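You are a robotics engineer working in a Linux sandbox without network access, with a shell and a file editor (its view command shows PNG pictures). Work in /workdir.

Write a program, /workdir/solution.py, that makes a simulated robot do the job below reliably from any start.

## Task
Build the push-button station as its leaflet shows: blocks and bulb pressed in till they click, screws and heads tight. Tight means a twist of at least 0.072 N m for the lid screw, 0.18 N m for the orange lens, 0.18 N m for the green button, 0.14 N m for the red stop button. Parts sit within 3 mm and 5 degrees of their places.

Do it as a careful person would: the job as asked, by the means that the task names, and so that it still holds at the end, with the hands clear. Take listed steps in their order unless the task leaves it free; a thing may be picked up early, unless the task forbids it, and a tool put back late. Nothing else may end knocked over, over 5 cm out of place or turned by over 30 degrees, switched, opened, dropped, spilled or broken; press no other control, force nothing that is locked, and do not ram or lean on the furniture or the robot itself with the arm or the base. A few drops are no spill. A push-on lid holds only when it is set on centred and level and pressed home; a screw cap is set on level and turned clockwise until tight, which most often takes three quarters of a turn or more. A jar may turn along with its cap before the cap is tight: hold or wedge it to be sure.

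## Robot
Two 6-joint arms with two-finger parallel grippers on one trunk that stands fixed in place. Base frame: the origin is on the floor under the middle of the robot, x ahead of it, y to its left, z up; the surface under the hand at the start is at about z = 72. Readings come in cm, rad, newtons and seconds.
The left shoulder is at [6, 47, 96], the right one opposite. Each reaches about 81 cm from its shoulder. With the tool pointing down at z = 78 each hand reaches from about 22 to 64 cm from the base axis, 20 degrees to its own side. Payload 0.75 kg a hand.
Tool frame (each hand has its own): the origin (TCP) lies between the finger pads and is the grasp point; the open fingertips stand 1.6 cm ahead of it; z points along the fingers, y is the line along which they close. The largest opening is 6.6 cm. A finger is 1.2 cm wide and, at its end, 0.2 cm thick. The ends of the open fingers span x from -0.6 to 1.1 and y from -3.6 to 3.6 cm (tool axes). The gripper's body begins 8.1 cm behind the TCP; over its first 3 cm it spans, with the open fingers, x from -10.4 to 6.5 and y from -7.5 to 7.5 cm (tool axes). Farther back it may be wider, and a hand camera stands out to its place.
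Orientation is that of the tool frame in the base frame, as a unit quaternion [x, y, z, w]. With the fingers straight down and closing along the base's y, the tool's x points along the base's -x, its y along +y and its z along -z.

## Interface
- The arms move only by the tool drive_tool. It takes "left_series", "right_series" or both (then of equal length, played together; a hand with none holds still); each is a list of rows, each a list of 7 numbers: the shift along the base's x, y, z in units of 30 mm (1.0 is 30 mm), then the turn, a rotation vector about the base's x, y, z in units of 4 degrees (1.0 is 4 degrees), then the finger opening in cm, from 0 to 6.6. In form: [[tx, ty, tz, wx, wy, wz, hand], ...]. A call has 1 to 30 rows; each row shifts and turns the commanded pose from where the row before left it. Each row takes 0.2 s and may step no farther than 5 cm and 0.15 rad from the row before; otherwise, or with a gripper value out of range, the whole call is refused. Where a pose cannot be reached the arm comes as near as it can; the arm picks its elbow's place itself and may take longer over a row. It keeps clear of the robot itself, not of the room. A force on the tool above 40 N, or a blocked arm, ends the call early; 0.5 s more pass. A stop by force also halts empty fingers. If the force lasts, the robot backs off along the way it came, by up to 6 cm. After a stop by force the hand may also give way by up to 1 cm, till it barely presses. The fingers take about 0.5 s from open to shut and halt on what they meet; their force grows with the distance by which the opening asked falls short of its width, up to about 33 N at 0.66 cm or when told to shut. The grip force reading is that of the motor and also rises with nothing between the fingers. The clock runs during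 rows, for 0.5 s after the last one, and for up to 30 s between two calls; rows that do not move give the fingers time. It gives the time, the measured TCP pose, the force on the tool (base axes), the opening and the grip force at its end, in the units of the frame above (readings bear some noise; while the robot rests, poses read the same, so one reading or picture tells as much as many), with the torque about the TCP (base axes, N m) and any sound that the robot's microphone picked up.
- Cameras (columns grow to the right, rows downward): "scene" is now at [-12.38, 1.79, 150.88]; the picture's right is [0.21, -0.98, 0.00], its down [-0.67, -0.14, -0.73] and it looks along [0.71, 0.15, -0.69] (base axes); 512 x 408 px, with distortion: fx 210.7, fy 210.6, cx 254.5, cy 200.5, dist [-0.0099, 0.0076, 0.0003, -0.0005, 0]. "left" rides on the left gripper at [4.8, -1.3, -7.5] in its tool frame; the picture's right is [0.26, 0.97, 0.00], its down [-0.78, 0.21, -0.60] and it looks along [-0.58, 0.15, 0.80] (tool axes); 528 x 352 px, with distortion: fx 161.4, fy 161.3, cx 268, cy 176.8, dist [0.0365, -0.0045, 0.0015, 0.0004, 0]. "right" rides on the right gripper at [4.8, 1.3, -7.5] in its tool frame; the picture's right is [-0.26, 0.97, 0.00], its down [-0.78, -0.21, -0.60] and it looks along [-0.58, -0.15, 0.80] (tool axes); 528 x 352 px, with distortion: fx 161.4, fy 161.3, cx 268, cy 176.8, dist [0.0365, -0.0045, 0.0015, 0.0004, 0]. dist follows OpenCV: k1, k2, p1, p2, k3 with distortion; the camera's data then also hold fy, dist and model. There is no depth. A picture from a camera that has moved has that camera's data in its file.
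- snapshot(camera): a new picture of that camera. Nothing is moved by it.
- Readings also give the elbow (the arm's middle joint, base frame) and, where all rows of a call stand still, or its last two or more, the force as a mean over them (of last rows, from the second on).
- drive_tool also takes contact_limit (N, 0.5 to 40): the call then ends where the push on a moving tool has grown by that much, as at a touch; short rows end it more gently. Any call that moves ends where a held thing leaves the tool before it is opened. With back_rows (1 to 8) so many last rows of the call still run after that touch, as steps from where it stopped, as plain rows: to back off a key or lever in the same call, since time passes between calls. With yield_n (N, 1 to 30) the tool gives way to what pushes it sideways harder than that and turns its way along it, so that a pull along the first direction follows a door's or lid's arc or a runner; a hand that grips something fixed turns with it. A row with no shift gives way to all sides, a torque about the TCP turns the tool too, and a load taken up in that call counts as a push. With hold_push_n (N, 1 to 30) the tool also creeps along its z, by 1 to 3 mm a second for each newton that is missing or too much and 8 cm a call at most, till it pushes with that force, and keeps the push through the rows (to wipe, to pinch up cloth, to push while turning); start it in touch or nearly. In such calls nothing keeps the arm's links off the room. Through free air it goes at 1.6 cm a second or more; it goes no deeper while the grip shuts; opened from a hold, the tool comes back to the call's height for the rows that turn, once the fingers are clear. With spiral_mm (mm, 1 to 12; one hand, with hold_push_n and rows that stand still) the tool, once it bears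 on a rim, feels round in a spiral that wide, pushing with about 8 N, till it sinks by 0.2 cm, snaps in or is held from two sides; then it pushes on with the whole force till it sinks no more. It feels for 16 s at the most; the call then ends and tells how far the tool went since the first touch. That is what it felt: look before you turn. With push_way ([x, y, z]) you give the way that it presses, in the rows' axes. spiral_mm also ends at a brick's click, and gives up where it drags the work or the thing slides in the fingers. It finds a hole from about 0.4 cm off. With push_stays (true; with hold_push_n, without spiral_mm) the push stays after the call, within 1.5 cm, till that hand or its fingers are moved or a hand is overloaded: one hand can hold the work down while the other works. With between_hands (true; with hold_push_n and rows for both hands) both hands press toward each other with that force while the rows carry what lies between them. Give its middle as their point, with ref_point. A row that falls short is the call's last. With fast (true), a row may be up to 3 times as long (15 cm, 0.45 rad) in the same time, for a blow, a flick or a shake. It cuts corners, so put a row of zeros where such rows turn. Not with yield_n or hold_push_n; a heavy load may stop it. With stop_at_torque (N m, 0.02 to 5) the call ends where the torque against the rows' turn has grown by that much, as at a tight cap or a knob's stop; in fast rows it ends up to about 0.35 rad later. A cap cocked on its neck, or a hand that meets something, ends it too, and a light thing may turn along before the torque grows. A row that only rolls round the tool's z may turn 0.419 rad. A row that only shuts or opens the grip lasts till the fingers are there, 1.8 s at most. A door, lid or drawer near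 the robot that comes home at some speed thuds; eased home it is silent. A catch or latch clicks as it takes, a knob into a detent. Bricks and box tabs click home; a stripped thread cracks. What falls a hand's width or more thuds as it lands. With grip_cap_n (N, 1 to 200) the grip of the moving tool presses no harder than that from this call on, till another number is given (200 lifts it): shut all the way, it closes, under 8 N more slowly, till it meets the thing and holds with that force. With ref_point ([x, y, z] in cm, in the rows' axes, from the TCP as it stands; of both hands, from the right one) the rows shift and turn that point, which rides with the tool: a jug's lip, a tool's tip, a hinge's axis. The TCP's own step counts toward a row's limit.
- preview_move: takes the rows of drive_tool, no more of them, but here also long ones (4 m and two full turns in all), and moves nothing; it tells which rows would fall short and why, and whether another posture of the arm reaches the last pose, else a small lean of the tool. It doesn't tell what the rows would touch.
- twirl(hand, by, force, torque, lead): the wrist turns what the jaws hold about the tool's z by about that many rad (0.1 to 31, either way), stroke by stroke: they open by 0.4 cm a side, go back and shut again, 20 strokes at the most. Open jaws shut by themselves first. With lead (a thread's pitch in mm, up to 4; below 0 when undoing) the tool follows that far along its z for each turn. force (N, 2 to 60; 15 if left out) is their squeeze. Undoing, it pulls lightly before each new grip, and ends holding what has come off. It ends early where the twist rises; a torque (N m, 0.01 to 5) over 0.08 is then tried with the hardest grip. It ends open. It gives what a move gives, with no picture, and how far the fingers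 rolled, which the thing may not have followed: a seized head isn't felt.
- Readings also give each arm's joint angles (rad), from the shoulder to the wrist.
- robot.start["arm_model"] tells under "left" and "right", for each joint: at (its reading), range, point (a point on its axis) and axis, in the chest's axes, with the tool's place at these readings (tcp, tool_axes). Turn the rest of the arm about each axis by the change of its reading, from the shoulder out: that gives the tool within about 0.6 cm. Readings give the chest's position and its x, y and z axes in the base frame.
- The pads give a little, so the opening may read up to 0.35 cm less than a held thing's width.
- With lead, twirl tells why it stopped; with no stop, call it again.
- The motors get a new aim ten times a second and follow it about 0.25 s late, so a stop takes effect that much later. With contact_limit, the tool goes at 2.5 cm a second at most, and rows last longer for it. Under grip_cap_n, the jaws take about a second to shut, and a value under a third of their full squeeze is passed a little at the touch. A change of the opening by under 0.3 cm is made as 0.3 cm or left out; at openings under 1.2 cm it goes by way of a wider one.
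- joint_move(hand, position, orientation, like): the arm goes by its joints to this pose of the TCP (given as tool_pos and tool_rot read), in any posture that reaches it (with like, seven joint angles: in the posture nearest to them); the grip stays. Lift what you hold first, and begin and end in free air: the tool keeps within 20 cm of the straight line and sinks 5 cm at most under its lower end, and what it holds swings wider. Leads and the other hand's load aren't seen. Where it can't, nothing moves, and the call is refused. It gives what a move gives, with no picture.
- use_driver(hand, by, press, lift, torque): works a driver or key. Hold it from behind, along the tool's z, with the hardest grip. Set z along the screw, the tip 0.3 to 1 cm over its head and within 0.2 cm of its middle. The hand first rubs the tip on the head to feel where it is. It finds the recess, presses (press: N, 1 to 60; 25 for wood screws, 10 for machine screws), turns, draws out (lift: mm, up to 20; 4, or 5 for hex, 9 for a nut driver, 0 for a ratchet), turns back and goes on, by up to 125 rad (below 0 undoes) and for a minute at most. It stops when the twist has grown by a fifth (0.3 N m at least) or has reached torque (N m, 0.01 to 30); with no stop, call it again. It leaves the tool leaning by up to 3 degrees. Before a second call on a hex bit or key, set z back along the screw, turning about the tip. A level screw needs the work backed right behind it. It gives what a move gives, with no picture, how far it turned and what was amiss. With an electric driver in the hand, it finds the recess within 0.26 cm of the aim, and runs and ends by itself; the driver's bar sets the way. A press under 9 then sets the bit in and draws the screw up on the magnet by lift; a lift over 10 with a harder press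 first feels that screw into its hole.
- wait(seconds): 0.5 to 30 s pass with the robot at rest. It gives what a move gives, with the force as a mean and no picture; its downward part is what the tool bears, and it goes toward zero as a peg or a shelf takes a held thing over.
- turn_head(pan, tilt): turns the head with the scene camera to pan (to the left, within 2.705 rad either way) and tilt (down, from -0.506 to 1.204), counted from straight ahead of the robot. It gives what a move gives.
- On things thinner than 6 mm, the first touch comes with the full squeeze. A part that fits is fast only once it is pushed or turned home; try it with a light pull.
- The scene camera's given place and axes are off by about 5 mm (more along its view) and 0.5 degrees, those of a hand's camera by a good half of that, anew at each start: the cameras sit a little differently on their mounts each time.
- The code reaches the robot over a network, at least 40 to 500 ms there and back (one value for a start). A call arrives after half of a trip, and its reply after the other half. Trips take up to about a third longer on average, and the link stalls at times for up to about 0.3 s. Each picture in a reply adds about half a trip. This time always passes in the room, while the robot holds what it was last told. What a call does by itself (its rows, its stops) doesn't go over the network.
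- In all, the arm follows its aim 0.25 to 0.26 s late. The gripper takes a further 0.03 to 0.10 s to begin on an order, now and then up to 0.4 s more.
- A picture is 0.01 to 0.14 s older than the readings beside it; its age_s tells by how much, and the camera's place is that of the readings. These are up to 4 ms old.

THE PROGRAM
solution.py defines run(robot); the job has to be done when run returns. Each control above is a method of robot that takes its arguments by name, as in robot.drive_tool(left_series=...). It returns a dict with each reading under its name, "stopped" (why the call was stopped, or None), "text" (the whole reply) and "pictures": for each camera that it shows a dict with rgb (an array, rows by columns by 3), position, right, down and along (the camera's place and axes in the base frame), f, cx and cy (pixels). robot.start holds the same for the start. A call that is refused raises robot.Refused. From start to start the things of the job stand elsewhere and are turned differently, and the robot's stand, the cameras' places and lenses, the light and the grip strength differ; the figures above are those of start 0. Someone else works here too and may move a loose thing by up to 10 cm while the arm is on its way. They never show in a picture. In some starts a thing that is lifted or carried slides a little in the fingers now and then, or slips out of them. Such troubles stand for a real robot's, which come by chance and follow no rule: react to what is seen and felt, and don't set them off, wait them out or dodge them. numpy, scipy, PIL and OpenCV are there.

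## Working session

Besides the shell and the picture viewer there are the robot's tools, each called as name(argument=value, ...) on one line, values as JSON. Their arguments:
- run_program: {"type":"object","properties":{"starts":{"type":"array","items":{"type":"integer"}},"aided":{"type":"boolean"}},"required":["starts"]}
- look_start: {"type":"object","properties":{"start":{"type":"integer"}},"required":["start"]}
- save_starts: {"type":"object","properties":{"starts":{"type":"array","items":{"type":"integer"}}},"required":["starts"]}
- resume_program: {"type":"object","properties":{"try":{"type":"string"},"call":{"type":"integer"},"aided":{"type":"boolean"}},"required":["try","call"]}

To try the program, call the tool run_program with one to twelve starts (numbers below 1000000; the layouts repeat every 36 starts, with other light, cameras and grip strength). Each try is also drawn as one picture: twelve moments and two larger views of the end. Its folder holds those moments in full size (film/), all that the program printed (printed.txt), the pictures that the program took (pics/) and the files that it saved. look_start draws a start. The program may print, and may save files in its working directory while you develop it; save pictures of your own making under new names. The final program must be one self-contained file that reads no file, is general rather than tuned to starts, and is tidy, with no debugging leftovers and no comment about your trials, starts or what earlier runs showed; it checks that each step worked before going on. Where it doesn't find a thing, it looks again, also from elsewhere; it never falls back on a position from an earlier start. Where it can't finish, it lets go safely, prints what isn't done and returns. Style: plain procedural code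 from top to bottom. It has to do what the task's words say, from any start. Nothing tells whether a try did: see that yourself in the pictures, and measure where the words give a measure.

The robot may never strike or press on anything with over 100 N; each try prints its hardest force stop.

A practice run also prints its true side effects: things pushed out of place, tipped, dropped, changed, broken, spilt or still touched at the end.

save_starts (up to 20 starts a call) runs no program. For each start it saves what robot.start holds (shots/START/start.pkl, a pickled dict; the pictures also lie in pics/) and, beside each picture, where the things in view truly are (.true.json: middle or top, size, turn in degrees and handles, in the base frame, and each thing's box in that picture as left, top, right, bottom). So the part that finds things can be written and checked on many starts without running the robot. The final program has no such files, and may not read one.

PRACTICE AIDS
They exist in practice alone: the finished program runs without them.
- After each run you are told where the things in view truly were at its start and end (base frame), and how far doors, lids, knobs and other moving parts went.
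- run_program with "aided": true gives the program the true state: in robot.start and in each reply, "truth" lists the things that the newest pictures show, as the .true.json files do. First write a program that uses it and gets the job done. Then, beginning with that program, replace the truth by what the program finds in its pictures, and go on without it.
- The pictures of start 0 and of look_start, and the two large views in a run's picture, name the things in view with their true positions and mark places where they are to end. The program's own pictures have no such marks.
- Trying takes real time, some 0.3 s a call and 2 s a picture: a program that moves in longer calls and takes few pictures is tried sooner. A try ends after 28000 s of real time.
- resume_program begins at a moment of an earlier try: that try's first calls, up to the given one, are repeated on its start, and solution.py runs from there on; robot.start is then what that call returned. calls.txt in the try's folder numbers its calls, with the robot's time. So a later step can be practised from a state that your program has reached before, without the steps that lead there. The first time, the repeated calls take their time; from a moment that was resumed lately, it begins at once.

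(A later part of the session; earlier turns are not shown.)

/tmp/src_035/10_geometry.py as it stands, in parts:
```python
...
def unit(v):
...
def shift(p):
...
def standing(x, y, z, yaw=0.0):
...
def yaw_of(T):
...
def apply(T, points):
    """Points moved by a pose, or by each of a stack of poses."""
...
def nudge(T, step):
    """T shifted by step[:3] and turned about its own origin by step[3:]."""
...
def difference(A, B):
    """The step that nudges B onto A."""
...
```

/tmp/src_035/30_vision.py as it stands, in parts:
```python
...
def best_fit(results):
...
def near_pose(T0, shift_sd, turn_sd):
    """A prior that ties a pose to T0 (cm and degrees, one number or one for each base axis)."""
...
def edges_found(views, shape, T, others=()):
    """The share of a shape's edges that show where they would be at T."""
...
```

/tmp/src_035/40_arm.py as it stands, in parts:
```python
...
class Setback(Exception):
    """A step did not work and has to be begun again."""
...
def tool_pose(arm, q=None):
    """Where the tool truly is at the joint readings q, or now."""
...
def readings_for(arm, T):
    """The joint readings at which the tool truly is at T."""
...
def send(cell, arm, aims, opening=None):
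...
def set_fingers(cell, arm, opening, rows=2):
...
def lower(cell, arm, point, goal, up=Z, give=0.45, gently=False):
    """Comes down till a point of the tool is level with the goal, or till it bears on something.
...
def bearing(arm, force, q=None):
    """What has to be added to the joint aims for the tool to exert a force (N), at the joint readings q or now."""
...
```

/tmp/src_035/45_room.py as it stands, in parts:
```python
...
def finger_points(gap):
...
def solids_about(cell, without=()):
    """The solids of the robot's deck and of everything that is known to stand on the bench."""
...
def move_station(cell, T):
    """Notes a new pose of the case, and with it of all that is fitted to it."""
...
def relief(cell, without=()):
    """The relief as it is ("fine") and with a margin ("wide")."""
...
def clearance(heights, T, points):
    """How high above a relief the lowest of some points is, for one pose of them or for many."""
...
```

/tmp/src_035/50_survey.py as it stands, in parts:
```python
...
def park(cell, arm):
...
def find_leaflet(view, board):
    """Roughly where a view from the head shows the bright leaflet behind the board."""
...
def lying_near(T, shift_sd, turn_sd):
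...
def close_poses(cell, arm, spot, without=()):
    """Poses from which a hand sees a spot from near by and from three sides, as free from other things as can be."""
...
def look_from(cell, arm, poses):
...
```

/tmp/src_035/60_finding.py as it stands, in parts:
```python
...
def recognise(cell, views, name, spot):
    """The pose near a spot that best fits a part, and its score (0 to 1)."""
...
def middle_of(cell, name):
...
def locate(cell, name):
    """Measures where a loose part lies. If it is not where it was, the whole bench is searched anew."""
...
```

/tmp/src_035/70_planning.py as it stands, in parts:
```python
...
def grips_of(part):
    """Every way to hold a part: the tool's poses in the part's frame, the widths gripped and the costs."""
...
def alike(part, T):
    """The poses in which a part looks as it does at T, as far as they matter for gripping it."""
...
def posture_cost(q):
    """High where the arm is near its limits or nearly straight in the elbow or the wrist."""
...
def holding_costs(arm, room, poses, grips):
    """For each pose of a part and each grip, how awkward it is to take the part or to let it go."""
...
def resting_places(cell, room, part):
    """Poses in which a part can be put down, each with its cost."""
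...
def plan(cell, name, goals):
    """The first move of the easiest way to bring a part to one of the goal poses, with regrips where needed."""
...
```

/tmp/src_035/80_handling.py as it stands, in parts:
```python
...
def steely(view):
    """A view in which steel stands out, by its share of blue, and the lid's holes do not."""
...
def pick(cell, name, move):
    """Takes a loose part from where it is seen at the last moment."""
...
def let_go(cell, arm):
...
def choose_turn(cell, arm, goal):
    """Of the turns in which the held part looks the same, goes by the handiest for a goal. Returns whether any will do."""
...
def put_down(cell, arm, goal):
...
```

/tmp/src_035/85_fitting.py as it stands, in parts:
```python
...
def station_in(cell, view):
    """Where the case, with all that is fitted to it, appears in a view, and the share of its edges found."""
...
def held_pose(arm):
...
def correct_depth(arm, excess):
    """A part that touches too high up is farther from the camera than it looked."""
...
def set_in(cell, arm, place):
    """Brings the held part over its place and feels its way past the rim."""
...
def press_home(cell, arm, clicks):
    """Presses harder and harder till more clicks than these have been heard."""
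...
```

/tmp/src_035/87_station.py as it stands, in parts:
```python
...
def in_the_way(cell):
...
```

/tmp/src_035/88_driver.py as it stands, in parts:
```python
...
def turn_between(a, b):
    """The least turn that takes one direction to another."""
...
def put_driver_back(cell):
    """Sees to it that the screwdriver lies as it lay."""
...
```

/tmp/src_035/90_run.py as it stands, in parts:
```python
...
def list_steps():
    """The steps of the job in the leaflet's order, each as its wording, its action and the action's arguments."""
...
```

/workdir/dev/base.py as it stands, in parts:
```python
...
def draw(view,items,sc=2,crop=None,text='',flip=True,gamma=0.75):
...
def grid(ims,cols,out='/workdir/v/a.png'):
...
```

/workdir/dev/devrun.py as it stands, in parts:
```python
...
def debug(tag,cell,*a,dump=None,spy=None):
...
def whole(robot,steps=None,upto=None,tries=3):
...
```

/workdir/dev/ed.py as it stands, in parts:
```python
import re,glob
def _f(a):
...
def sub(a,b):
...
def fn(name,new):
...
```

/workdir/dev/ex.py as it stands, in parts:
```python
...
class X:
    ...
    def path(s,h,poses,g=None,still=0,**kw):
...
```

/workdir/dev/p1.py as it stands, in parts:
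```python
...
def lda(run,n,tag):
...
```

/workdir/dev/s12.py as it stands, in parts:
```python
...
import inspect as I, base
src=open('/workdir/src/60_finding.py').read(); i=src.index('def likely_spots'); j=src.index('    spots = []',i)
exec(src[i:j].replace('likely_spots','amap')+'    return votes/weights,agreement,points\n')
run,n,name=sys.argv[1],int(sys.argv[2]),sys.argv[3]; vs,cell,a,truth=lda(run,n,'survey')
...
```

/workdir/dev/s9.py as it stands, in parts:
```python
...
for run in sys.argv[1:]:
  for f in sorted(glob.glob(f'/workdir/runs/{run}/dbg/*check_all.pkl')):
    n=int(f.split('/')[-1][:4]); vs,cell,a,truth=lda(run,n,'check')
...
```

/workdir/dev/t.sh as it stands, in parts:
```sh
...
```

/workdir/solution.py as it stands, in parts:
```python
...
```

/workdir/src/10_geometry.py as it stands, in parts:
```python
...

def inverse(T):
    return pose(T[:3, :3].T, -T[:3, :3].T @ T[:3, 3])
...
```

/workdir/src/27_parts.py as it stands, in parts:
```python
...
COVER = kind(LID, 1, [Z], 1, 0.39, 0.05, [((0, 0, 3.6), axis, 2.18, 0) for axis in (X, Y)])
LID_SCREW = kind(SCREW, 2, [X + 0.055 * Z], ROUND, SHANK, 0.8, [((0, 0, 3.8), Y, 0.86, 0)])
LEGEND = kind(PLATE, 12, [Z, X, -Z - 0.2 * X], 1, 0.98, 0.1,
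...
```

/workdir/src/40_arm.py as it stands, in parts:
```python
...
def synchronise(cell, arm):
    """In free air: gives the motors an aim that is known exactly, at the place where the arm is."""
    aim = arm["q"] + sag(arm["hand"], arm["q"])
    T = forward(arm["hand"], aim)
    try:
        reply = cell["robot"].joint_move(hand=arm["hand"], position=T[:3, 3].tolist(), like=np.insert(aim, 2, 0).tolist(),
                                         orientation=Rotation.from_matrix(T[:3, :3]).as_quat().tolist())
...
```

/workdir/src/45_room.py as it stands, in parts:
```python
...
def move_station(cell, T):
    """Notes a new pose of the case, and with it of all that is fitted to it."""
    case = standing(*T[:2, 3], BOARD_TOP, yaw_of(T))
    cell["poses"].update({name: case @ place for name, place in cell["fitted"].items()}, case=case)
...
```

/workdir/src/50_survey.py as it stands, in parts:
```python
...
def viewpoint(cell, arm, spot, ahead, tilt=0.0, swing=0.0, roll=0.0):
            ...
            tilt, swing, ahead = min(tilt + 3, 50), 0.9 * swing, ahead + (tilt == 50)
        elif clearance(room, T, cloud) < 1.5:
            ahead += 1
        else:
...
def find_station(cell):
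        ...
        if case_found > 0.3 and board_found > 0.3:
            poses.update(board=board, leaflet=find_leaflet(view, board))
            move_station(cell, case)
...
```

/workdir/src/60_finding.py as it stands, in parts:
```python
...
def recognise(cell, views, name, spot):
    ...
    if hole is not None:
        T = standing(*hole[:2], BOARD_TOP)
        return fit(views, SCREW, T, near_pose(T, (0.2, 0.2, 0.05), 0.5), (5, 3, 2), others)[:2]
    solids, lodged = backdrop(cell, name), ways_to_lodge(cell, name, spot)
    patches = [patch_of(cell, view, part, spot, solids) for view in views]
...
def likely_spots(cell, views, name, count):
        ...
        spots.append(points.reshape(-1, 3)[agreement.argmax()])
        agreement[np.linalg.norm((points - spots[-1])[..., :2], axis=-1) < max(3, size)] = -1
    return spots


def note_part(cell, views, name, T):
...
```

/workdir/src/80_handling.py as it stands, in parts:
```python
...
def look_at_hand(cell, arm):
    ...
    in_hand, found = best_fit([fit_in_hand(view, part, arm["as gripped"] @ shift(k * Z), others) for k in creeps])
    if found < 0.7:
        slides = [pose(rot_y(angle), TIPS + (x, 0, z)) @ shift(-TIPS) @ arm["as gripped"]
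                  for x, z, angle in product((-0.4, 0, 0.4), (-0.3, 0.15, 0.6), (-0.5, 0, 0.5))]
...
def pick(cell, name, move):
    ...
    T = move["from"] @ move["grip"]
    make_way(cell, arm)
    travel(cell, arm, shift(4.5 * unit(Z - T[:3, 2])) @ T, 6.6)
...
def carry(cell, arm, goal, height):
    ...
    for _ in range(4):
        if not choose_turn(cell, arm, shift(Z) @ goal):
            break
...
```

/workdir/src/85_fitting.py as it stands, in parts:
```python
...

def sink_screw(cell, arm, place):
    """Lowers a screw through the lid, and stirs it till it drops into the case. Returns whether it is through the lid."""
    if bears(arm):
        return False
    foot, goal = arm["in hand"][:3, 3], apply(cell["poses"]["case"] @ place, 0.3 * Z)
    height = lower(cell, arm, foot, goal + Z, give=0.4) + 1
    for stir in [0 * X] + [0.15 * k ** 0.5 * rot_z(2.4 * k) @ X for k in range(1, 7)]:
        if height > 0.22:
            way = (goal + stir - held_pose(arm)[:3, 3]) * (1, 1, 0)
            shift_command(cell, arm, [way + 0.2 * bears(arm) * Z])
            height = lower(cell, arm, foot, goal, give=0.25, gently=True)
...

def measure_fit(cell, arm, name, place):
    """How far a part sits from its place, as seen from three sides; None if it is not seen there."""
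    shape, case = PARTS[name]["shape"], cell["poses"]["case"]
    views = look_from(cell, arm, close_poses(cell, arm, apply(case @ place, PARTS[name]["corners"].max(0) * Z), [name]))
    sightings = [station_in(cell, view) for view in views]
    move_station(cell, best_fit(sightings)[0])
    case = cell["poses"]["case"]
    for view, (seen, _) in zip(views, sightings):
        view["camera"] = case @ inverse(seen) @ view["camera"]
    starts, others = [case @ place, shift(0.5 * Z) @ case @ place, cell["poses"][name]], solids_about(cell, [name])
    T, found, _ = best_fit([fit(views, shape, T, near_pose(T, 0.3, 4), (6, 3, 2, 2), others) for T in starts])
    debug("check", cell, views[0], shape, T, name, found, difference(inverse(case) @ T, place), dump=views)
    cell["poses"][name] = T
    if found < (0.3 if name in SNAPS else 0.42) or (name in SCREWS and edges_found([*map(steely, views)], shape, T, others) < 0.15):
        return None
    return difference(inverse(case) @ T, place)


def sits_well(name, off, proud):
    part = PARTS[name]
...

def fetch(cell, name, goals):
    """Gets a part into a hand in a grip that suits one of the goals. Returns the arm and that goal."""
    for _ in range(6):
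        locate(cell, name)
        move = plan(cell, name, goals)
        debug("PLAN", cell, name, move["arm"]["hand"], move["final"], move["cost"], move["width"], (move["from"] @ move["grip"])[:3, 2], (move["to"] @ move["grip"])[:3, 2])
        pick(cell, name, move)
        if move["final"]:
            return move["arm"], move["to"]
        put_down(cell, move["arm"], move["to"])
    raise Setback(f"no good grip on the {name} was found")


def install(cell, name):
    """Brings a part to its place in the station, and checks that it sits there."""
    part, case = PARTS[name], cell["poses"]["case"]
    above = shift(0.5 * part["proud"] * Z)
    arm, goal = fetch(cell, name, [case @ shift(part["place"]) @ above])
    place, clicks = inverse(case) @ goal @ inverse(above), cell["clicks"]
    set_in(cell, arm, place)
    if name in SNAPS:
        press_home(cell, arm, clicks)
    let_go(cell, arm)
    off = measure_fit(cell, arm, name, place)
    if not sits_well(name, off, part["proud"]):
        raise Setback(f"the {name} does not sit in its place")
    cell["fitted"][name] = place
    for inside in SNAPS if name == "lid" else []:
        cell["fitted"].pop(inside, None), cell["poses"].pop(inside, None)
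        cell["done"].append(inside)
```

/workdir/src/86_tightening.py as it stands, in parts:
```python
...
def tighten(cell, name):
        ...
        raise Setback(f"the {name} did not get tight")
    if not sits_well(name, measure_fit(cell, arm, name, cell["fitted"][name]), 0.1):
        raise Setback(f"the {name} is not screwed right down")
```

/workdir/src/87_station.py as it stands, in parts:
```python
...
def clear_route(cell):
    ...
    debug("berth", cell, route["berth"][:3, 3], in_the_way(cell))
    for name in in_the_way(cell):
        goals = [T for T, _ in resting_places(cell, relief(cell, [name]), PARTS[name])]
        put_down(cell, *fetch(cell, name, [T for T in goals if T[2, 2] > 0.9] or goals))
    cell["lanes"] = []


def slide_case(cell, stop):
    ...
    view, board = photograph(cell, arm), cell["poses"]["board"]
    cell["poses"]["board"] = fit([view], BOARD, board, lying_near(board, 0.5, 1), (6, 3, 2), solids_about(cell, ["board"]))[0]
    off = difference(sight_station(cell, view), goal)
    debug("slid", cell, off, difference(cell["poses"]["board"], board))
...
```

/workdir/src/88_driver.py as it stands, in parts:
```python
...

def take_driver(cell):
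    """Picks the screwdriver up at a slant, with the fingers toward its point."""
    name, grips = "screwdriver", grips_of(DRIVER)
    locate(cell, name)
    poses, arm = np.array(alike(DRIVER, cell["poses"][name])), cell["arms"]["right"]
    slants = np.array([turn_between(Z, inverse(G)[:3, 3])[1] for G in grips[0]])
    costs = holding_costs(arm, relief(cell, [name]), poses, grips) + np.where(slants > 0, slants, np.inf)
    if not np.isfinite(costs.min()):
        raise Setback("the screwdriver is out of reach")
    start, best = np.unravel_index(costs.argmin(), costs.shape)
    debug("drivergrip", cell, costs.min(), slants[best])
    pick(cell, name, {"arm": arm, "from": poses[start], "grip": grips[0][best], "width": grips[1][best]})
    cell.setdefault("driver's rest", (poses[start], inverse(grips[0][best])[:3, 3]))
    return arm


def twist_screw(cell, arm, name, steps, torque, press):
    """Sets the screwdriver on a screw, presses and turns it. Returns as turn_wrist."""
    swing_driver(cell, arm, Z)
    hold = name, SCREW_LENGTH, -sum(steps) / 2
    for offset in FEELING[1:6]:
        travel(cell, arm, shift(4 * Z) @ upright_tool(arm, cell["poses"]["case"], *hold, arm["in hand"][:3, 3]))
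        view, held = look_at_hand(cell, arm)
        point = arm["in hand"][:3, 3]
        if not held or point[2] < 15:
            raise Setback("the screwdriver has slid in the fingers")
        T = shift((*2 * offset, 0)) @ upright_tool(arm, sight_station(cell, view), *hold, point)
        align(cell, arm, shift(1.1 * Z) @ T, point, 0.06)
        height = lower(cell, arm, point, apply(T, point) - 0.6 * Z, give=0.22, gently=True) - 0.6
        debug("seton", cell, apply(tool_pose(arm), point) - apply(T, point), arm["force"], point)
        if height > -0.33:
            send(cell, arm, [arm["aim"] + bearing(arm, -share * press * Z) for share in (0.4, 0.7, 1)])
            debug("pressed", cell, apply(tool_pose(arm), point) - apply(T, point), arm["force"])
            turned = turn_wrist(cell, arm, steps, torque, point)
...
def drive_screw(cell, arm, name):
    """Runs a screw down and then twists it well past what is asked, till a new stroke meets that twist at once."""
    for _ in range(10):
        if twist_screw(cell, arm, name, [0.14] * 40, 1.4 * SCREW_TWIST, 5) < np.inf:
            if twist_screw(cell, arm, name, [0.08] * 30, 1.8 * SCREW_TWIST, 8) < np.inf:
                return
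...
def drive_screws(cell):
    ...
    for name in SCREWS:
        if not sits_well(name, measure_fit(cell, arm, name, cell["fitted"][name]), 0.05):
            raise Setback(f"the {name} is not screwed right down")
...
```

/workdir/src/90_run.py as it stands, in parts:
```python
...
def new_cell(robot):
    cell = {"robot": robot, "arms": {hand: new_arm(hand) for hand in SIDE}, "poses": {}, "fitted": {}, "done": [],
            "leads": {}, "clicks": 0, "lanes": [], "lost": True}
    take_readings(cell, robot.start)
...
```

```bash
cd /workdir/dev && python - <<'EOF'
from ed import *
sub('''def inverse(T):''','''def levelled(T, z):
    return standing(*T[:2, 3], z, yaw_of(T))


def inverse(T):''')
sub("case = standing(*T[:2, 3], BOARD_TOP, yaw_of(T))","case = levelled(T, BOARD_TOP)")
sub("poses.update(board=board, leaflet=find_leaflet(view, board))","poses.update(board=levelled(board, BOARD_TOP), leaflet=find_leaflet(view, board))")
sub('''    cell["poses"]["board"] = fit([view], BOARD, board, lying_near(board, 0.5, 1), (6, 3, 2), solids_about(cell, ["board"]))[0]
''','''    starts, others = [shift(k * unit(way[:3])) @ board for k in (0, 0.5, 1)], solids_about(cell, ["board"])
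    fits = [fit([view], BOARD, T, lying_near(T, 0.5, 1), (6, 3, 2), others) for T in starts]
    cell["poses"]["board"] = levelled(best_fit(fits)[0], BOARD_TOP)
''')
sub('''        elif clearance(room, T, cloud) < 1.5:
''','''        elif q[4] < 0.35:
            tilt -= 3
        elif clearance(room, T, cloud) < 1.5:
''')
sub('''    aim = arm["q"] + sag(arm["hand"], arm["q"])
    T = forward''','''    aim = arm["q"] + sag(arm["hand"], arm["q"])
    if aim[4] < 0.12:
        aim = np.r_[aim[:3] - 0.15 * Y, 0, 0.4, 0]
    T = forward''')
sub('''"""In free air: gives the motors an aim that is known exactly, at the place where the arm is."""''','''"""In free air: gives the motors an aim that is known exactly, where the arm is. A straight wrist is bent."""''')
sub('''        T = standing(*hole[:2], BOARD_TOP)
        return fit(views, SCREW, T, near_pose(T, (0.2, 0.2, 0.05), 0.5), (5, 3, 2), others)[:2]
''','''        starts = [standing(*hole[:2] + aside, BOARD_TOP) for aside in product((-0.4, 0, 0.4), repeat=2)]
        return best_fit([fit(views, SCREW, T, near_pose(T, (0.2, 0.2, 0.05), 0.5), (5, 3, 2), others) for T in starts])[:2]
''')
sub('''        agreement[np.linalg.norm((points - spots[-1])[..., :2], axis=-1) < max(3, size)] = -1
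''','''        agreement[np.linalg.norm((points - spots[-1])[..., :2], axis=-1) < max(3, size)] = -1
        if sum(spot[2] > high for spot in spots) == count // 2:
            agreement[points[..., 2] > high] = -1
''')
sub('''    spots = []
    for _ in range(count):''','''    spots, high = [], BOARD_TOP + part["lying height"] + 1
    for _ in range(count):''')
sub('''    if found < 0.7:
        slides''','''    if found < 0.7 and arm["holds"] not in SCREWS:
        slides''')
fn('sink_screw','''
def sink_screw(cell, arm, place):
    """Lowers a screw through the lid and onto its thread. Returns whether it has got there."""
    goal = apply(cell["poses"]["case"] @ place, 0.3 * Z)
    height = lower(cell, arm, arm["in hand"][:3, 3], goal, give=0.4, gently=True) + 0.3
    debug("sunk", cell, height, held_pose(arm)[:3, 3] - goal, arm["force"])
    if height > SHANK - 1:
        correct_depth(arm, height - SHANK)
    return height < 1.3
''')
sub('''[((0, 0, 3.8), Y, 0.86, 0)])''','''[((0, 0, 3.8), Y, 0.86, 0), ((0.18, 0, 3.62), Y, 0.86, 1)])''')
fn('make_way','''
def other_arm(cell, arm):
    return next(other for other in cell["arms"].values() if other is not arm)


def make_way(cell, arm):
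    park(cell, other_arm(cell, arm))
''')
EOF
cat > s13.py <<'EOF'
from p1 import *
for run in sys.argv[1:]:
  for f in sorted(glob.glob(f'/workdir/runs/{run}/dbg/*check_all.pkl')):
    n=int(f.split('/')[-1][:4]); vs,cell,a,truth=lda(run,n,'check')
    if a[0] not in SCREWS: continue
    P=cell['poses']['case']@shift(PARTS[a[0]]['place']); others=solids_about(cell,[a[0]]); out=[]
    for views in (vs,[*map(steely,vs)],vs+[*map(steely,vs)]):
        rs=[fit(views,SCREW,shift(k*Z)@P,near_pose(shift(k*Z)@P,(.1,.1,.3),2),(4,3,2,2),others) for k in (0,.25,.5,.75)]
        T,f,_=best_fit(rs); out.append('%.2f z%.2f st %.2f |'%(f,T[2,3]-P[2,3],edges_found([*map(steely,vs)],SCREW,T,others)))
    print(run,n,a[0],round(a[2][2],2),*out)
EOF
python s13.py 035_start17 035_start22 035_start29 035_start9 035_start15 034_start9 034_start34 034_start12
python - <<'EOF'
from p1 import *
f=sorted(glob.glob('/workdir/runs/035_start29/dbg/*inspect_all.pkl'))[-1]; n=int(f.split('/')[-1][:4])
vs,cell,a,truth=lda('035_start29',n,'inspect'); T,s=recognise(cell,vs,a[0],a[2]); print(a,s); cell['poses'][a[0]]=T
m=plan(cell,a[0],[cell['poses']['case']@shift(PARTS[a[0]]['place'])@shift(.4*Z)]); print(m['arm']['hand'],m['cost'],m['final'],(m['from']@m['grip'])[:3,2],(m['to']@m['grip'])[:3,2],apply(inverse(m['grip']),[3.8*Z,0*Z]))
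EOF
```

```text
035_start17 333 right screw 0.08 0.53 z0.09 st 0.07 | 0.43 z0.63 st 0.43 | 0.46 z0.67 st 0.43 |
035_start17 656 right screw 0.19 0.61 z0.19 st 0.38 | 0.45 z0.26 st 0.44 | 0.51 z0.23 st 0.42 |
035_start22 397 right screw 0.2 0.62 z0.20 st 0.39 | 0.47 z0.25 st 0.45 | 0.52 z0.23 st 0.44 |
035_start22 576 left screw 0.17 0.64 z0.17 st 0.36 | 0.45 z0.26 st 0.43 | 0.52 z0.22 st 0.40 |
035_start29 710 right screw 0.2 0.65 z0.20 st 0.39 | 0.49 z0.27 st 0.47 | 0.53 z0.27 st 0.46 |
035_start9 379 right screw 0.65 0.58 z0.66 st 0.40 | 0.40 z0.61 st 0.41 | 0.49 z0.65 st 0.41 |
035_start9 447 left screw 0.18 0.70 z0.20 st 0.37 | 0.42 z0.29 st 0.42 | 0.52 z0.19 st 0.36 |
035_start9 1153 right screw -0.05 0.78 z-0.06 st 0.76 | 0.79 z-0.05 st 0.78 | 0.77 z-0.06 st 0.77 |
035_start9 1159 left screw -0.06 0.75 z-0.06 st 0.64 | 0.45 z0.40 st 0.43 | 0.67 z-0.04 st 0.67 |
035_start15 361 right screw 0.71 0.60 z0.70 st 0.34 | 0.39 z0.61 st 0.37 | 0.47 z0.64 st 0.37 |
035_start15 411 left screw 0.2 0.70 z0.20 st 0.35 | 0.44 z0.28 st 0.44 | 0.53 z0.24 st 0.41 |
035_start15 962 right screw -0.04 0.89 z-0.03 st 0.62 | 0.45 z0.38 st 0.44 | 0.74 z-0.06 st 0.64 |
035_start15 968 left screw 0.02 0.80 z0.03 st 0.41 | 0.42 z0.41 st 0.44 | 0.71 z-0.01 st 0.41 |
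034_start9 678 right screw 0.19 0.26 z0.21 st 0.00 | 0.04 z0.92 st 0.04 | 0.13 z0.21 st 0.00 |
034_start9 718 left screw 0.68 0.61 z0.70 st 0.39 | 0.46 z0.87 st 0.46 | 0.49 z0.72 st 0.41 |
034_start34 790 right screw 0.63 0.53 z0.13 st 0.05 | 0.42 z0.60 st 0.42 | 0.47 z0.63 st 0.42 |
034_start34 833 left screw 0.16 0.63 z0.16 st 0.37 | 0.42 z0.20 st 0.41 | 0.50 z0.19 st 0.40 |
034_start34 1250 right screw -0.06 0.87 z-0.05 st 0.61 | 0.46 z0.42 st 0.45 | 0.73 z-0.04 st 0.62 |
034_start34 1256 left screw -0.03 0.76 z-0.06 st 0.68 | 0.71 z-0.08 st 0.69 | 0.67 z-0.03 st 0.71 |
034_start12 642 right screw 0.66 0.61 z0.67 st 0.46 | 0.48 z0.65 st 0.48 | 0.53 z0.66 st 0.47 |
034_start12 684 left screw 0.18 0.63 z0.18 st 0.37 | 0.49 z0.52 st 0.47 | 0.52 z0.21 st 0.42 |
('left screw', np.float64(0.12657210460739524), array([ 42.108, -26.324,  75.899])) 0.13427163312410842
right 0.33015205381391627 True [-0.001  0.002 -1.   ] [ 0.  0. -1.] [[0.32 0.   1.32]
 [0.32 0.   5.12]]
```

```bash
cd /workdir/dev && ./t.sh 035_start29 "inspect left" ; python - <<'EOF'
from p1 import *
ims=[]
for n in (716,724):
  vs,cell,a,truth=lda('035_start29',n,'inspect'); T,s=recognise(cell,vs,a[0],a[2]); print(a,s); cell['poses'][a[0]]=T
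  ims+=[draw(v,[(SCREW,T)],sc=3,crop=(apply(T,2*Z),40)) for v in vs]
  m=plan(cell,a[0],[cell['poses']['case']@shift(PARTS[a[0]]['place'])@shift(.4*Z)]); print(m['arm']['hand'],m['cost'],m['final'],(m['from']@m['grip'])[:3,2],(m['to']@m['grip'])[:3,2],apply(inverse(m['grip']),[3.8*Z,0*Z]))
grid(ims,6)
EOF
```

```text
[716 1181s] inspect left screw .425 [33.042 -25.813 73.214]
[724 1200s] inspect left screw .435 [33.084 -25.843 73.236]
[793 1349s] inspect left screw .419 [33.081 -25.839 73.198]
[799 1364s] inspect left screw .127 [42.108 -26.324 75.899]
('left screw', np.float64(0.425491934040969), array([ 33.042, -25.813,  73.214])) 0.425491934040969Traceback (most recent call last):
  File "<stdin>", line 6, in <module>
  File "/workdir/src/70_planning.py", line 94, in plan
    raise Setback(f"there is no way to take the {name} to its place")
base.Setback: there is no way to take the left screw to its place
```

```bash
cd /workdir/dev && python - <<'EOF'
from p1 import *
vs,cell,a,truth=lda('035_start29',716,'inspect'); name=a[0]; T,s=recognise(cell,vs,a[0],a[2]); cell['poses'][name]=T; p=PARTS[name]
print(T, apply(T,3.8*Z))
room=relief(cell,[name]); g=grips_of(p); arm=cell['arms']['right']
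P=np.array(alike(p,T)); c=holding_costs(arm,room,P,g)
G=np.array(alike(p,cell['poses']['case']@shift(p['place'])@shift(.4*Z))); cg=holding_costs(arm,room,G,g)
for k in range(len(g[0])):
    t=P[0]@g[0][k]
    if t[2,2]<-.45 and g[0][k][2,2]<-.3 and g[2][k]>.2 and g[0][k][1,1]>0: print(k,round(g[2][k],2),t[2,2].round(2),clearance(room['fine'],t,finger_points(1)).round(2),clearance(room['wide'],t,BODY_POINTS).round(2),posture_cost(readings_for(arm,t)).round(2),c[:,k].round(2),cg[:,k].min().round(2))
EOF
```

```text
[[  0.057  -0.008  -0.998  35.071]
 [  0.      1.     -0.008 -25.828]
 [  0.998   0.      0.057  73.123]
 [  0.      0.      0.      1.   ]] [ 31.277 -25.857  73.338]
13 0.33 -0.55 -0.13 -10.07 inf [inf inf] 0.36
17 0.33 -0.69 -0.12 -8.11 inf [inf inf] 0.91
21 0.33 -0.8 -0.09 -6.21 0.19 [inf inf] inf
25 0.33 -0.89 -0.04 4.8 0.51 [inf inf] inf
29 0.33 -0.96 0.02 3.77 0.65 [1.2 inf] inf
156 1.0 -0.55 -0.08 -10.02 inf [inf inf] inf
157 1.33 -0.55 0.04 -9.9 inf [inf inf] inf
160 1.0 -0.69 -0.1 -8.09 inf [inf inf] inf
161 1.33 -0.69 0.05 -7.94 inf [inf inf] inf
164 1.0 -0.8 -0.09 4.21 0.19 [inf inf] inf
165 1.33 -0.8 0.08 4.39 0.19 [0.63  inf] inf
168 1.0 -0.89 -0.07 3.5 0.51 [inf inf] inf
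169 1.33 -0.89 0.13 3.7 0.51 [0.68  inf] inf
172 1.0 -0.96 -0.02 3.73 0.65 [inf inf] inf
173 1.33 -0.96 0.19 3.94 0.63 [0.67  inf] inf
```

```bash
cd /workdir/dev && python - <<'EOF'
from ed import *
sub("if not choose_turn(cell, arm, shift(Z) @ goal):","if not choose_turn(cell, arm, shift(1.4 * Z) @ goal):")
sub("    return height < 1.3\n","    return height < 2\n")
sub('''"""Lowers a screw through the lid and onto its thread. Returns whether it has got there."""''','''"""Lowers a screw into the lid as far as it goes. Returns whether it is well in."""''')
fn('measure_fit','''
def measure_fit(cell, arm, name, place):
    """How far a part sits from its place, as seen from three sides; None if it is not seen there."""
    shape, case = PARTS[name]["shape"], cell["poses"]["case"]
    views = look_from(cell, arm, close_poses(cell, arm, apply(case @ place, PARTS[name]["corners"].max(0) * Z), [name]))
    sightings = [station_in(cell, view) for view in views]
    move_station(cell, best_fit(sightings)[0])
    case, others = cell["poses"]["case"], solids_about(cell, [name])
    for view, (seen, _) in zip(views, sightings):
        view["camera"] = case @ inverse(seen) @ view["camera"]
    if name in SCREWS:
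        views += [steely(view) for view in views]
    starts = [shift(k * Z) @ case @ place for k in (0, 0.3, 0.6)] + [cell["poses"][name]]
    T, found, _ = best_fit([fit(views, shape, T, near_pose(T, 0.3, 4), (reach, 3, 2, 2), others)
                            for T in starts for reach in (3, 6)])
    debug("check", cell, views[0], shape, T, name, found, difference(inverse(case) @ T, place), dump=views[:3])
    cell["poses"][name] = T
    return difference(inverse(case) @ T, place) if found > (0.3 if name in SNAPS + SCREWS else 0.42) else None
''')
fn('sits_well','''
def close_enough(part, off, proud):
    top = off[:3] + np.cross(off[3:], part["corners"].max(0) * Z)
    return (hypot(*top[:2]) < 0.3 and -0.17 < off[2] < proud + 0.15 and hypot(*off[3:5]) < 0.02 + 0.2 / part["radius"]
            and (part["turns"] == ROUND or abs(off[5]) < radians(4)))


def sits_well(cell, arm, name, place, proud):
    """Whether a part is seen in its place, standing at most so much proud. In doubt the other hand looks too."""
    offs = (measure_fit(cell, viewer, name, place) for viewer in (arm, other_arm(cell, arm)))
    return any(off is not None and close_enough(PARTS[name], off, proud) for off in offs)
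''')
fn('fetch','''
def fetch(cell, name, goals):
    """Gets a located part into a hand in a grip that suits one of the goals. Returns the arm and that goal."""
    for _ in range(6):
        move = plan(cell, name, goals)
        debug("PLAN", cell, name, move["arm"]["hand"], move["final"], move["cost"], move["width"], (move["from"] @ move["grip"])[:3, 2], (move["to"] @ move["grip"])[:3, 2])
        pick(cell, name, move)
        if move["final"]:
            return move["arm"], move["to"]
        put_down(cell, move["arm"], move["to"])
        locate(cell, name)
    raise Setback(f"no good grip on the {name} was found")
''')
fn('install','''
def install(cell, name):
    """Brings a part to its place in the station, and checks that it sits there. What has clicked in is not pulled out again."""
    locate(cell, name)
    part, case = PARTS[name], cell["poses"]["case"]
    place = shift(part["place"])
    if name not in cell["clicked"] or np.linalg.norm(middle_of(cell, name) - apply(case @ place, part["middle"])) > 1:
        above = shift((1.4 if name in SCREWS else 0.5 * part["proud"]) * Z)
        arm, goal = fetch(cell, name, [case @ place @ above])
        place, clicks = inverse(case) @ goal @ inverse(above), cell["clicks"]
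        set_in(cell, arm, place)
        if name in SNAPS:
            press_home(cell, arm, clicks)
            cell["clicked"].append(name)
        let_go(cell, arm)
        if not sits_well(cell, arm, name, place, part["proud"]):
            raise Setback(f"the {name} does not sit in its place")
    cell["fitted"][name] = place
    for inside in SNAPS if name == "lid" else []:
        cell["fitted"].pop(inside, None), cell["poses"].pop(inside, None)
        cell["done"].append(inside)
''')
sub('''    if not sits_well(name, measure_fit(cell, arm, name, cell["fitted"][name]), 0.1):''','''    if not sits_well(cell, arm, name, cell["fitted"][name], 0.1):''')
sub('''        if not sits_well(name, measure_fit(cell, arm, name, cell["fitted"][name]), 0.05):''','''        if not sits_well(cell, arm, name, cell["fitted"][name], 0.05):''')
sub('''"leads": {}, "clicks": 0,''','''"leads": {}, "clicks": 0, "clicked": [],''')
sub('''    for name in in_the_way(cell):
        goals = [T for T, _ in resting_places(cell, relief(cell, [name]), PARTS[name])]
        put_down(cell, *fetch(cell, name, [T for T in goals if T[2, 2] > 0.9] or goals))
''','''    for name in in_the_way(cell):
        locate(cell, name)
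        if name in in_the_way(cell):
            goals = [T for T, _ in resting_places(cell, relief(cell, [name]), PARTS[name])]
            put_down(cell, *fetch(cell, name, [T for T in goals if T[2, 2] > 0.9] or goals))
''')
fn('take_driver','''
def take_driver(cell):
    """Picks the screwdriver up at a slant, with the fingers toward its point."""
    name, grips, arm = "screwdriver", grips_of(DRIVER), cell["arms"]["right"]
    if "driver's rest" in cell:
        put_driver_back(cell)
    else:
        locate(cell, name)
    poses = np.array(alike(DRIVER, cell["poses"][name]))
    slants = np.array([turn_between(Z, inverse(G)[:3, 3])[1] for G in grips[0]])
    costs = holding_costs(arm, relief(cell, [name]), poses, grips) + np.where(slants > 0, slants, np.inf)
    if not np.isfinite(costs.min()):
        raise Setback("the screwdriver is out of reach")
    start, best = np.unravel_index(costs.argmin(), costs.shape)
    debug("drivergrip", cell, costs.min(), slants[best])
    cell.setdefault("driver's rest", (poses[start], inverse(grips[0][best])[:3, 3]))
    pick(cell, name, {"arm": arm, "from": poses[start], "grip": grips[0][best], "width": grips[1][best]})
    return arm


def press_straight(cell, arm, point, floor, force):
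    """Presses a point of the tool straight down with a force. Returns whether it has stayed above the floor's height."""
    for _ in range(4):
        if apply(tool_pose(arm), point)[2] > floor:
            send(cell, arm, [arm["aim"] + bearing(arm, (0.7 * (arm["force"] - force * Z)).clip(-5, 5))] * 3)
    return apply(tool_pose(arm), point)[2] > floor
''')
sub('''        height = lower(cell, arm, point, apply(T, point) - 0.6 * Z, give=0.22, gently=True) - 0.6
''','''        lower(cell, arm, point, apply(T, point) - 0.6 * Z, give=0.22, gently=True)
''')
sub('''        if height > -0.33:
            send(cell, arm, [arm["aim"] + bearing(arm, -share * press * Z) for share in (0.4, 0.7, 1)])
''','''        if press_straight(cell, arm, point, apply(T, point)[2] - 0.33, press):
''')
sub("1.4 * SCREW_TWIST, 5)","1.4 * SCREW_TWIST, 10)")
sub("1.8 * SCREW_TWIST, 8)","1.8 * SCREW_TWIST, 13)")
sub('''    for _ in range(10):
        if twist_screw''','''    for _ in range(16):
        if twist_screw''')
EOF
python - <<'EOF'
from p1 import *
for n in (716,):
  vs,cell,a,truth=lda('035_start29',n,'inspect'); T,s=recognise(cell,vs,a[0],a[2]); cell['poses'][a[0]]=T
  for k in range(2):
    m=plan(cell,a[0],[cell['poses']['case']@shift(PARTS[a[0]]['place'])@shift(1.4*Z)]); print(m['arm']['hand'],m['cost'],m['final'],(m['from']@m['grip'])[:3,2],(m['to']@m['grip'])[:3,2],apply(inverse(m['grip']),[3.8*Z,0*Z]))
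    if m['final']: break
    cell['poses'][a[0]]=m['to']
EOF
python build.py /tmp/sol.py; ./t.sh 035_start15 "slant" 120 | head -30
```

```text
right 7.157645657345859 True [ 0.598  0.005 -0.801] [-0.541  0.542 -0.643] [[ 0.574  0.     1.342]
 [-2.337  0.     3.785]]
unused globals []
backdrop shadows {'alike'}
telling shadows {'alike'}
likely_spots shadows {'plan'}
posture_cost shadows {'within'}
plan shadows {'grip'}
set_in shadows {'attempt'}
2105 lines; longest 137
[429 788s] slant [.002 .863 .] [-.766 -.002 -.642] [13.341 -.03 11.422] 3.22
[441 812s] slant [-.003 .014 .] [.038 -.006 -.999] [.243 .057 17.001] 3.12
[459 851s] slant [-.007 .013 .] [.039 -.01 -.999] [.228 .115 17.007] 3.12
[476 888s] slant [-.005 .012 .] [.043 -.007 -.999] [.195 .088 16.94] 3.12
[493 925s] slant [-.008 .008 .] [.044 -.011 -.999] [.138 .137 16.997] 3.12
[511 965s] slant [-.008 -.004 .] [.057 -.011 -.998] [-.064 .138 16.967] 3.12
[530 1008s] slant [-.012 .016 .] [.037 -.015 -.999] [.268 .203 16.926] 3.12
[548 1049s] slant [-.009 .024 .] [.029 -.011 -1.] [.41 .156 16.871] 3.12
[567 1082s] slant [-.002 .017 .] [.038 -.002 -.999] [.286 .034 16.827] 3.12
[583 1118s] slant [-.008 .018 .] [.034 -.01 -.999] [.311 .129 16.859] 3.12
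[598 1155s] slant [-. .027 .] [.027 -.001 -1.] [.457 .004 16.819] 3.12
[613 1191s] slant [.003 .039 .] [.014 .002 -1.] [.654 -.051 16.821] 3.12
[630 1231s] slant [.004 .052 .] [-. .003 -1.] [.876 -.071 16.829] 3.12
[646 1267s] slant [.002 .06 .] [-.008 .001 -1.] [1.001 -.032 16.807] 3.12
[663 1304s] slant [.005 .066 .] [-.015 .003 -1.] [1.106 -.081 16.819] 3.12
[676 1327s] slant [-.008 -.017 .] [.075 -.009 -.997] [-.276 .136 16.673] 3.12
[692 1364s] slant [-.01 -.008 .] [.062 -.012 -.998] [-.131 .163 16.753] 3.12
[710 1405s] slant [-.019 .002 .] [.053 -.022 -.998] [.038 .323 16.761] 3.12
[727 1444s] slant [-.013 .028 .] [.026 -.016 -1.] [.467 .222 16.758] 3.12
[746 1483s] slant [-.002 -.817 .002] [.002 -.004 -1.] [.835 .039 16.74] 3.12
[757 1504s] slant [.001 -.077 -.001] [-.709 . -.706] [11.962 -.029 11.855] 3.12
[770 1525s] slant [-.005 .008 .005] [-.771 -.01 -.637] [12.876 .119 10.756] 3.12
[799 1579s] slant [-.035 .859 .] [-.762 -.037 -.646] [13.284 .541 11.461] 3.2
[811 1602s] slant [.017 .091 .] [-.039 .018 -.999] [1.561 -.293 17.023] 3.12
[823 1619s] slant [.001 -.007 .] [.064 -.001 -.998] [-.118 -.014 17.036] 3.12
[840 1648s] slant [-.002 -.009 .] [.066 -.005 -.998] [-.149 .034 17.029] 3.12
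[859 1677s] slant [-.001 -.033 .] [.097 -.001 -.995] [-.56 .015 16.898] 3.12
[877 1715s] slant [-.012 -.019 .] [.078 -.015 -.997] [-.326 .202 16.988] 3.12
[895 1753s] slant [-.022 -.011 .] [.069 -.026 -.997] [-.184 .379 16.995] 3.12
[910 1776s] slant [-.014 -.889 .016] [.083 -.02 -.996] [-.368 .316 16.914] 3.12
```

```bash
cd /workdir/dev && cat >> devrun.py <<'EOF'
def start_no(): return int(os.getcwd().split('start')[-1].split('_')[0])
def inject(names,share=0.5):
    "opens the fingers part way through the first travel with each of these parts"
    names=list(names); real=base.travel
    def travel(cell,arm,T,opening=None):
        if arm['holds'] in names:
            names.remove(arm['holds']); S=tool_pose(arm); real(cell,arm,nudge(S,share*difference(T,S)))
            gap=arm['gap']; set_fingers(cell,arm,gap+1.5,3); set_fingers(cell,arm,0,3); debug('INJECTED',cell,arm['holds'],held_pose(arm)[:3,3])
            raise Setback('injected drop')
        real(cell,arm,T,opening)
    base.travel=travel
EOF
cat > /workdir/solution.py <<'EOF'
import sys; sys.path.insert(0,'/workdir/dev')
from devrun import *
def run(robot):
    base.SNAPS.clear()
    inject({3:['right screw'],21:['left screw'],11:['screwdriver']}.get(start_no(),[]),0.3)
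    whole(robot,list_steps()[4:12])
EOF
rm -rf /tmp/src_036; cp -r ../src /tmp/src_036
```

```text
(no output)
```

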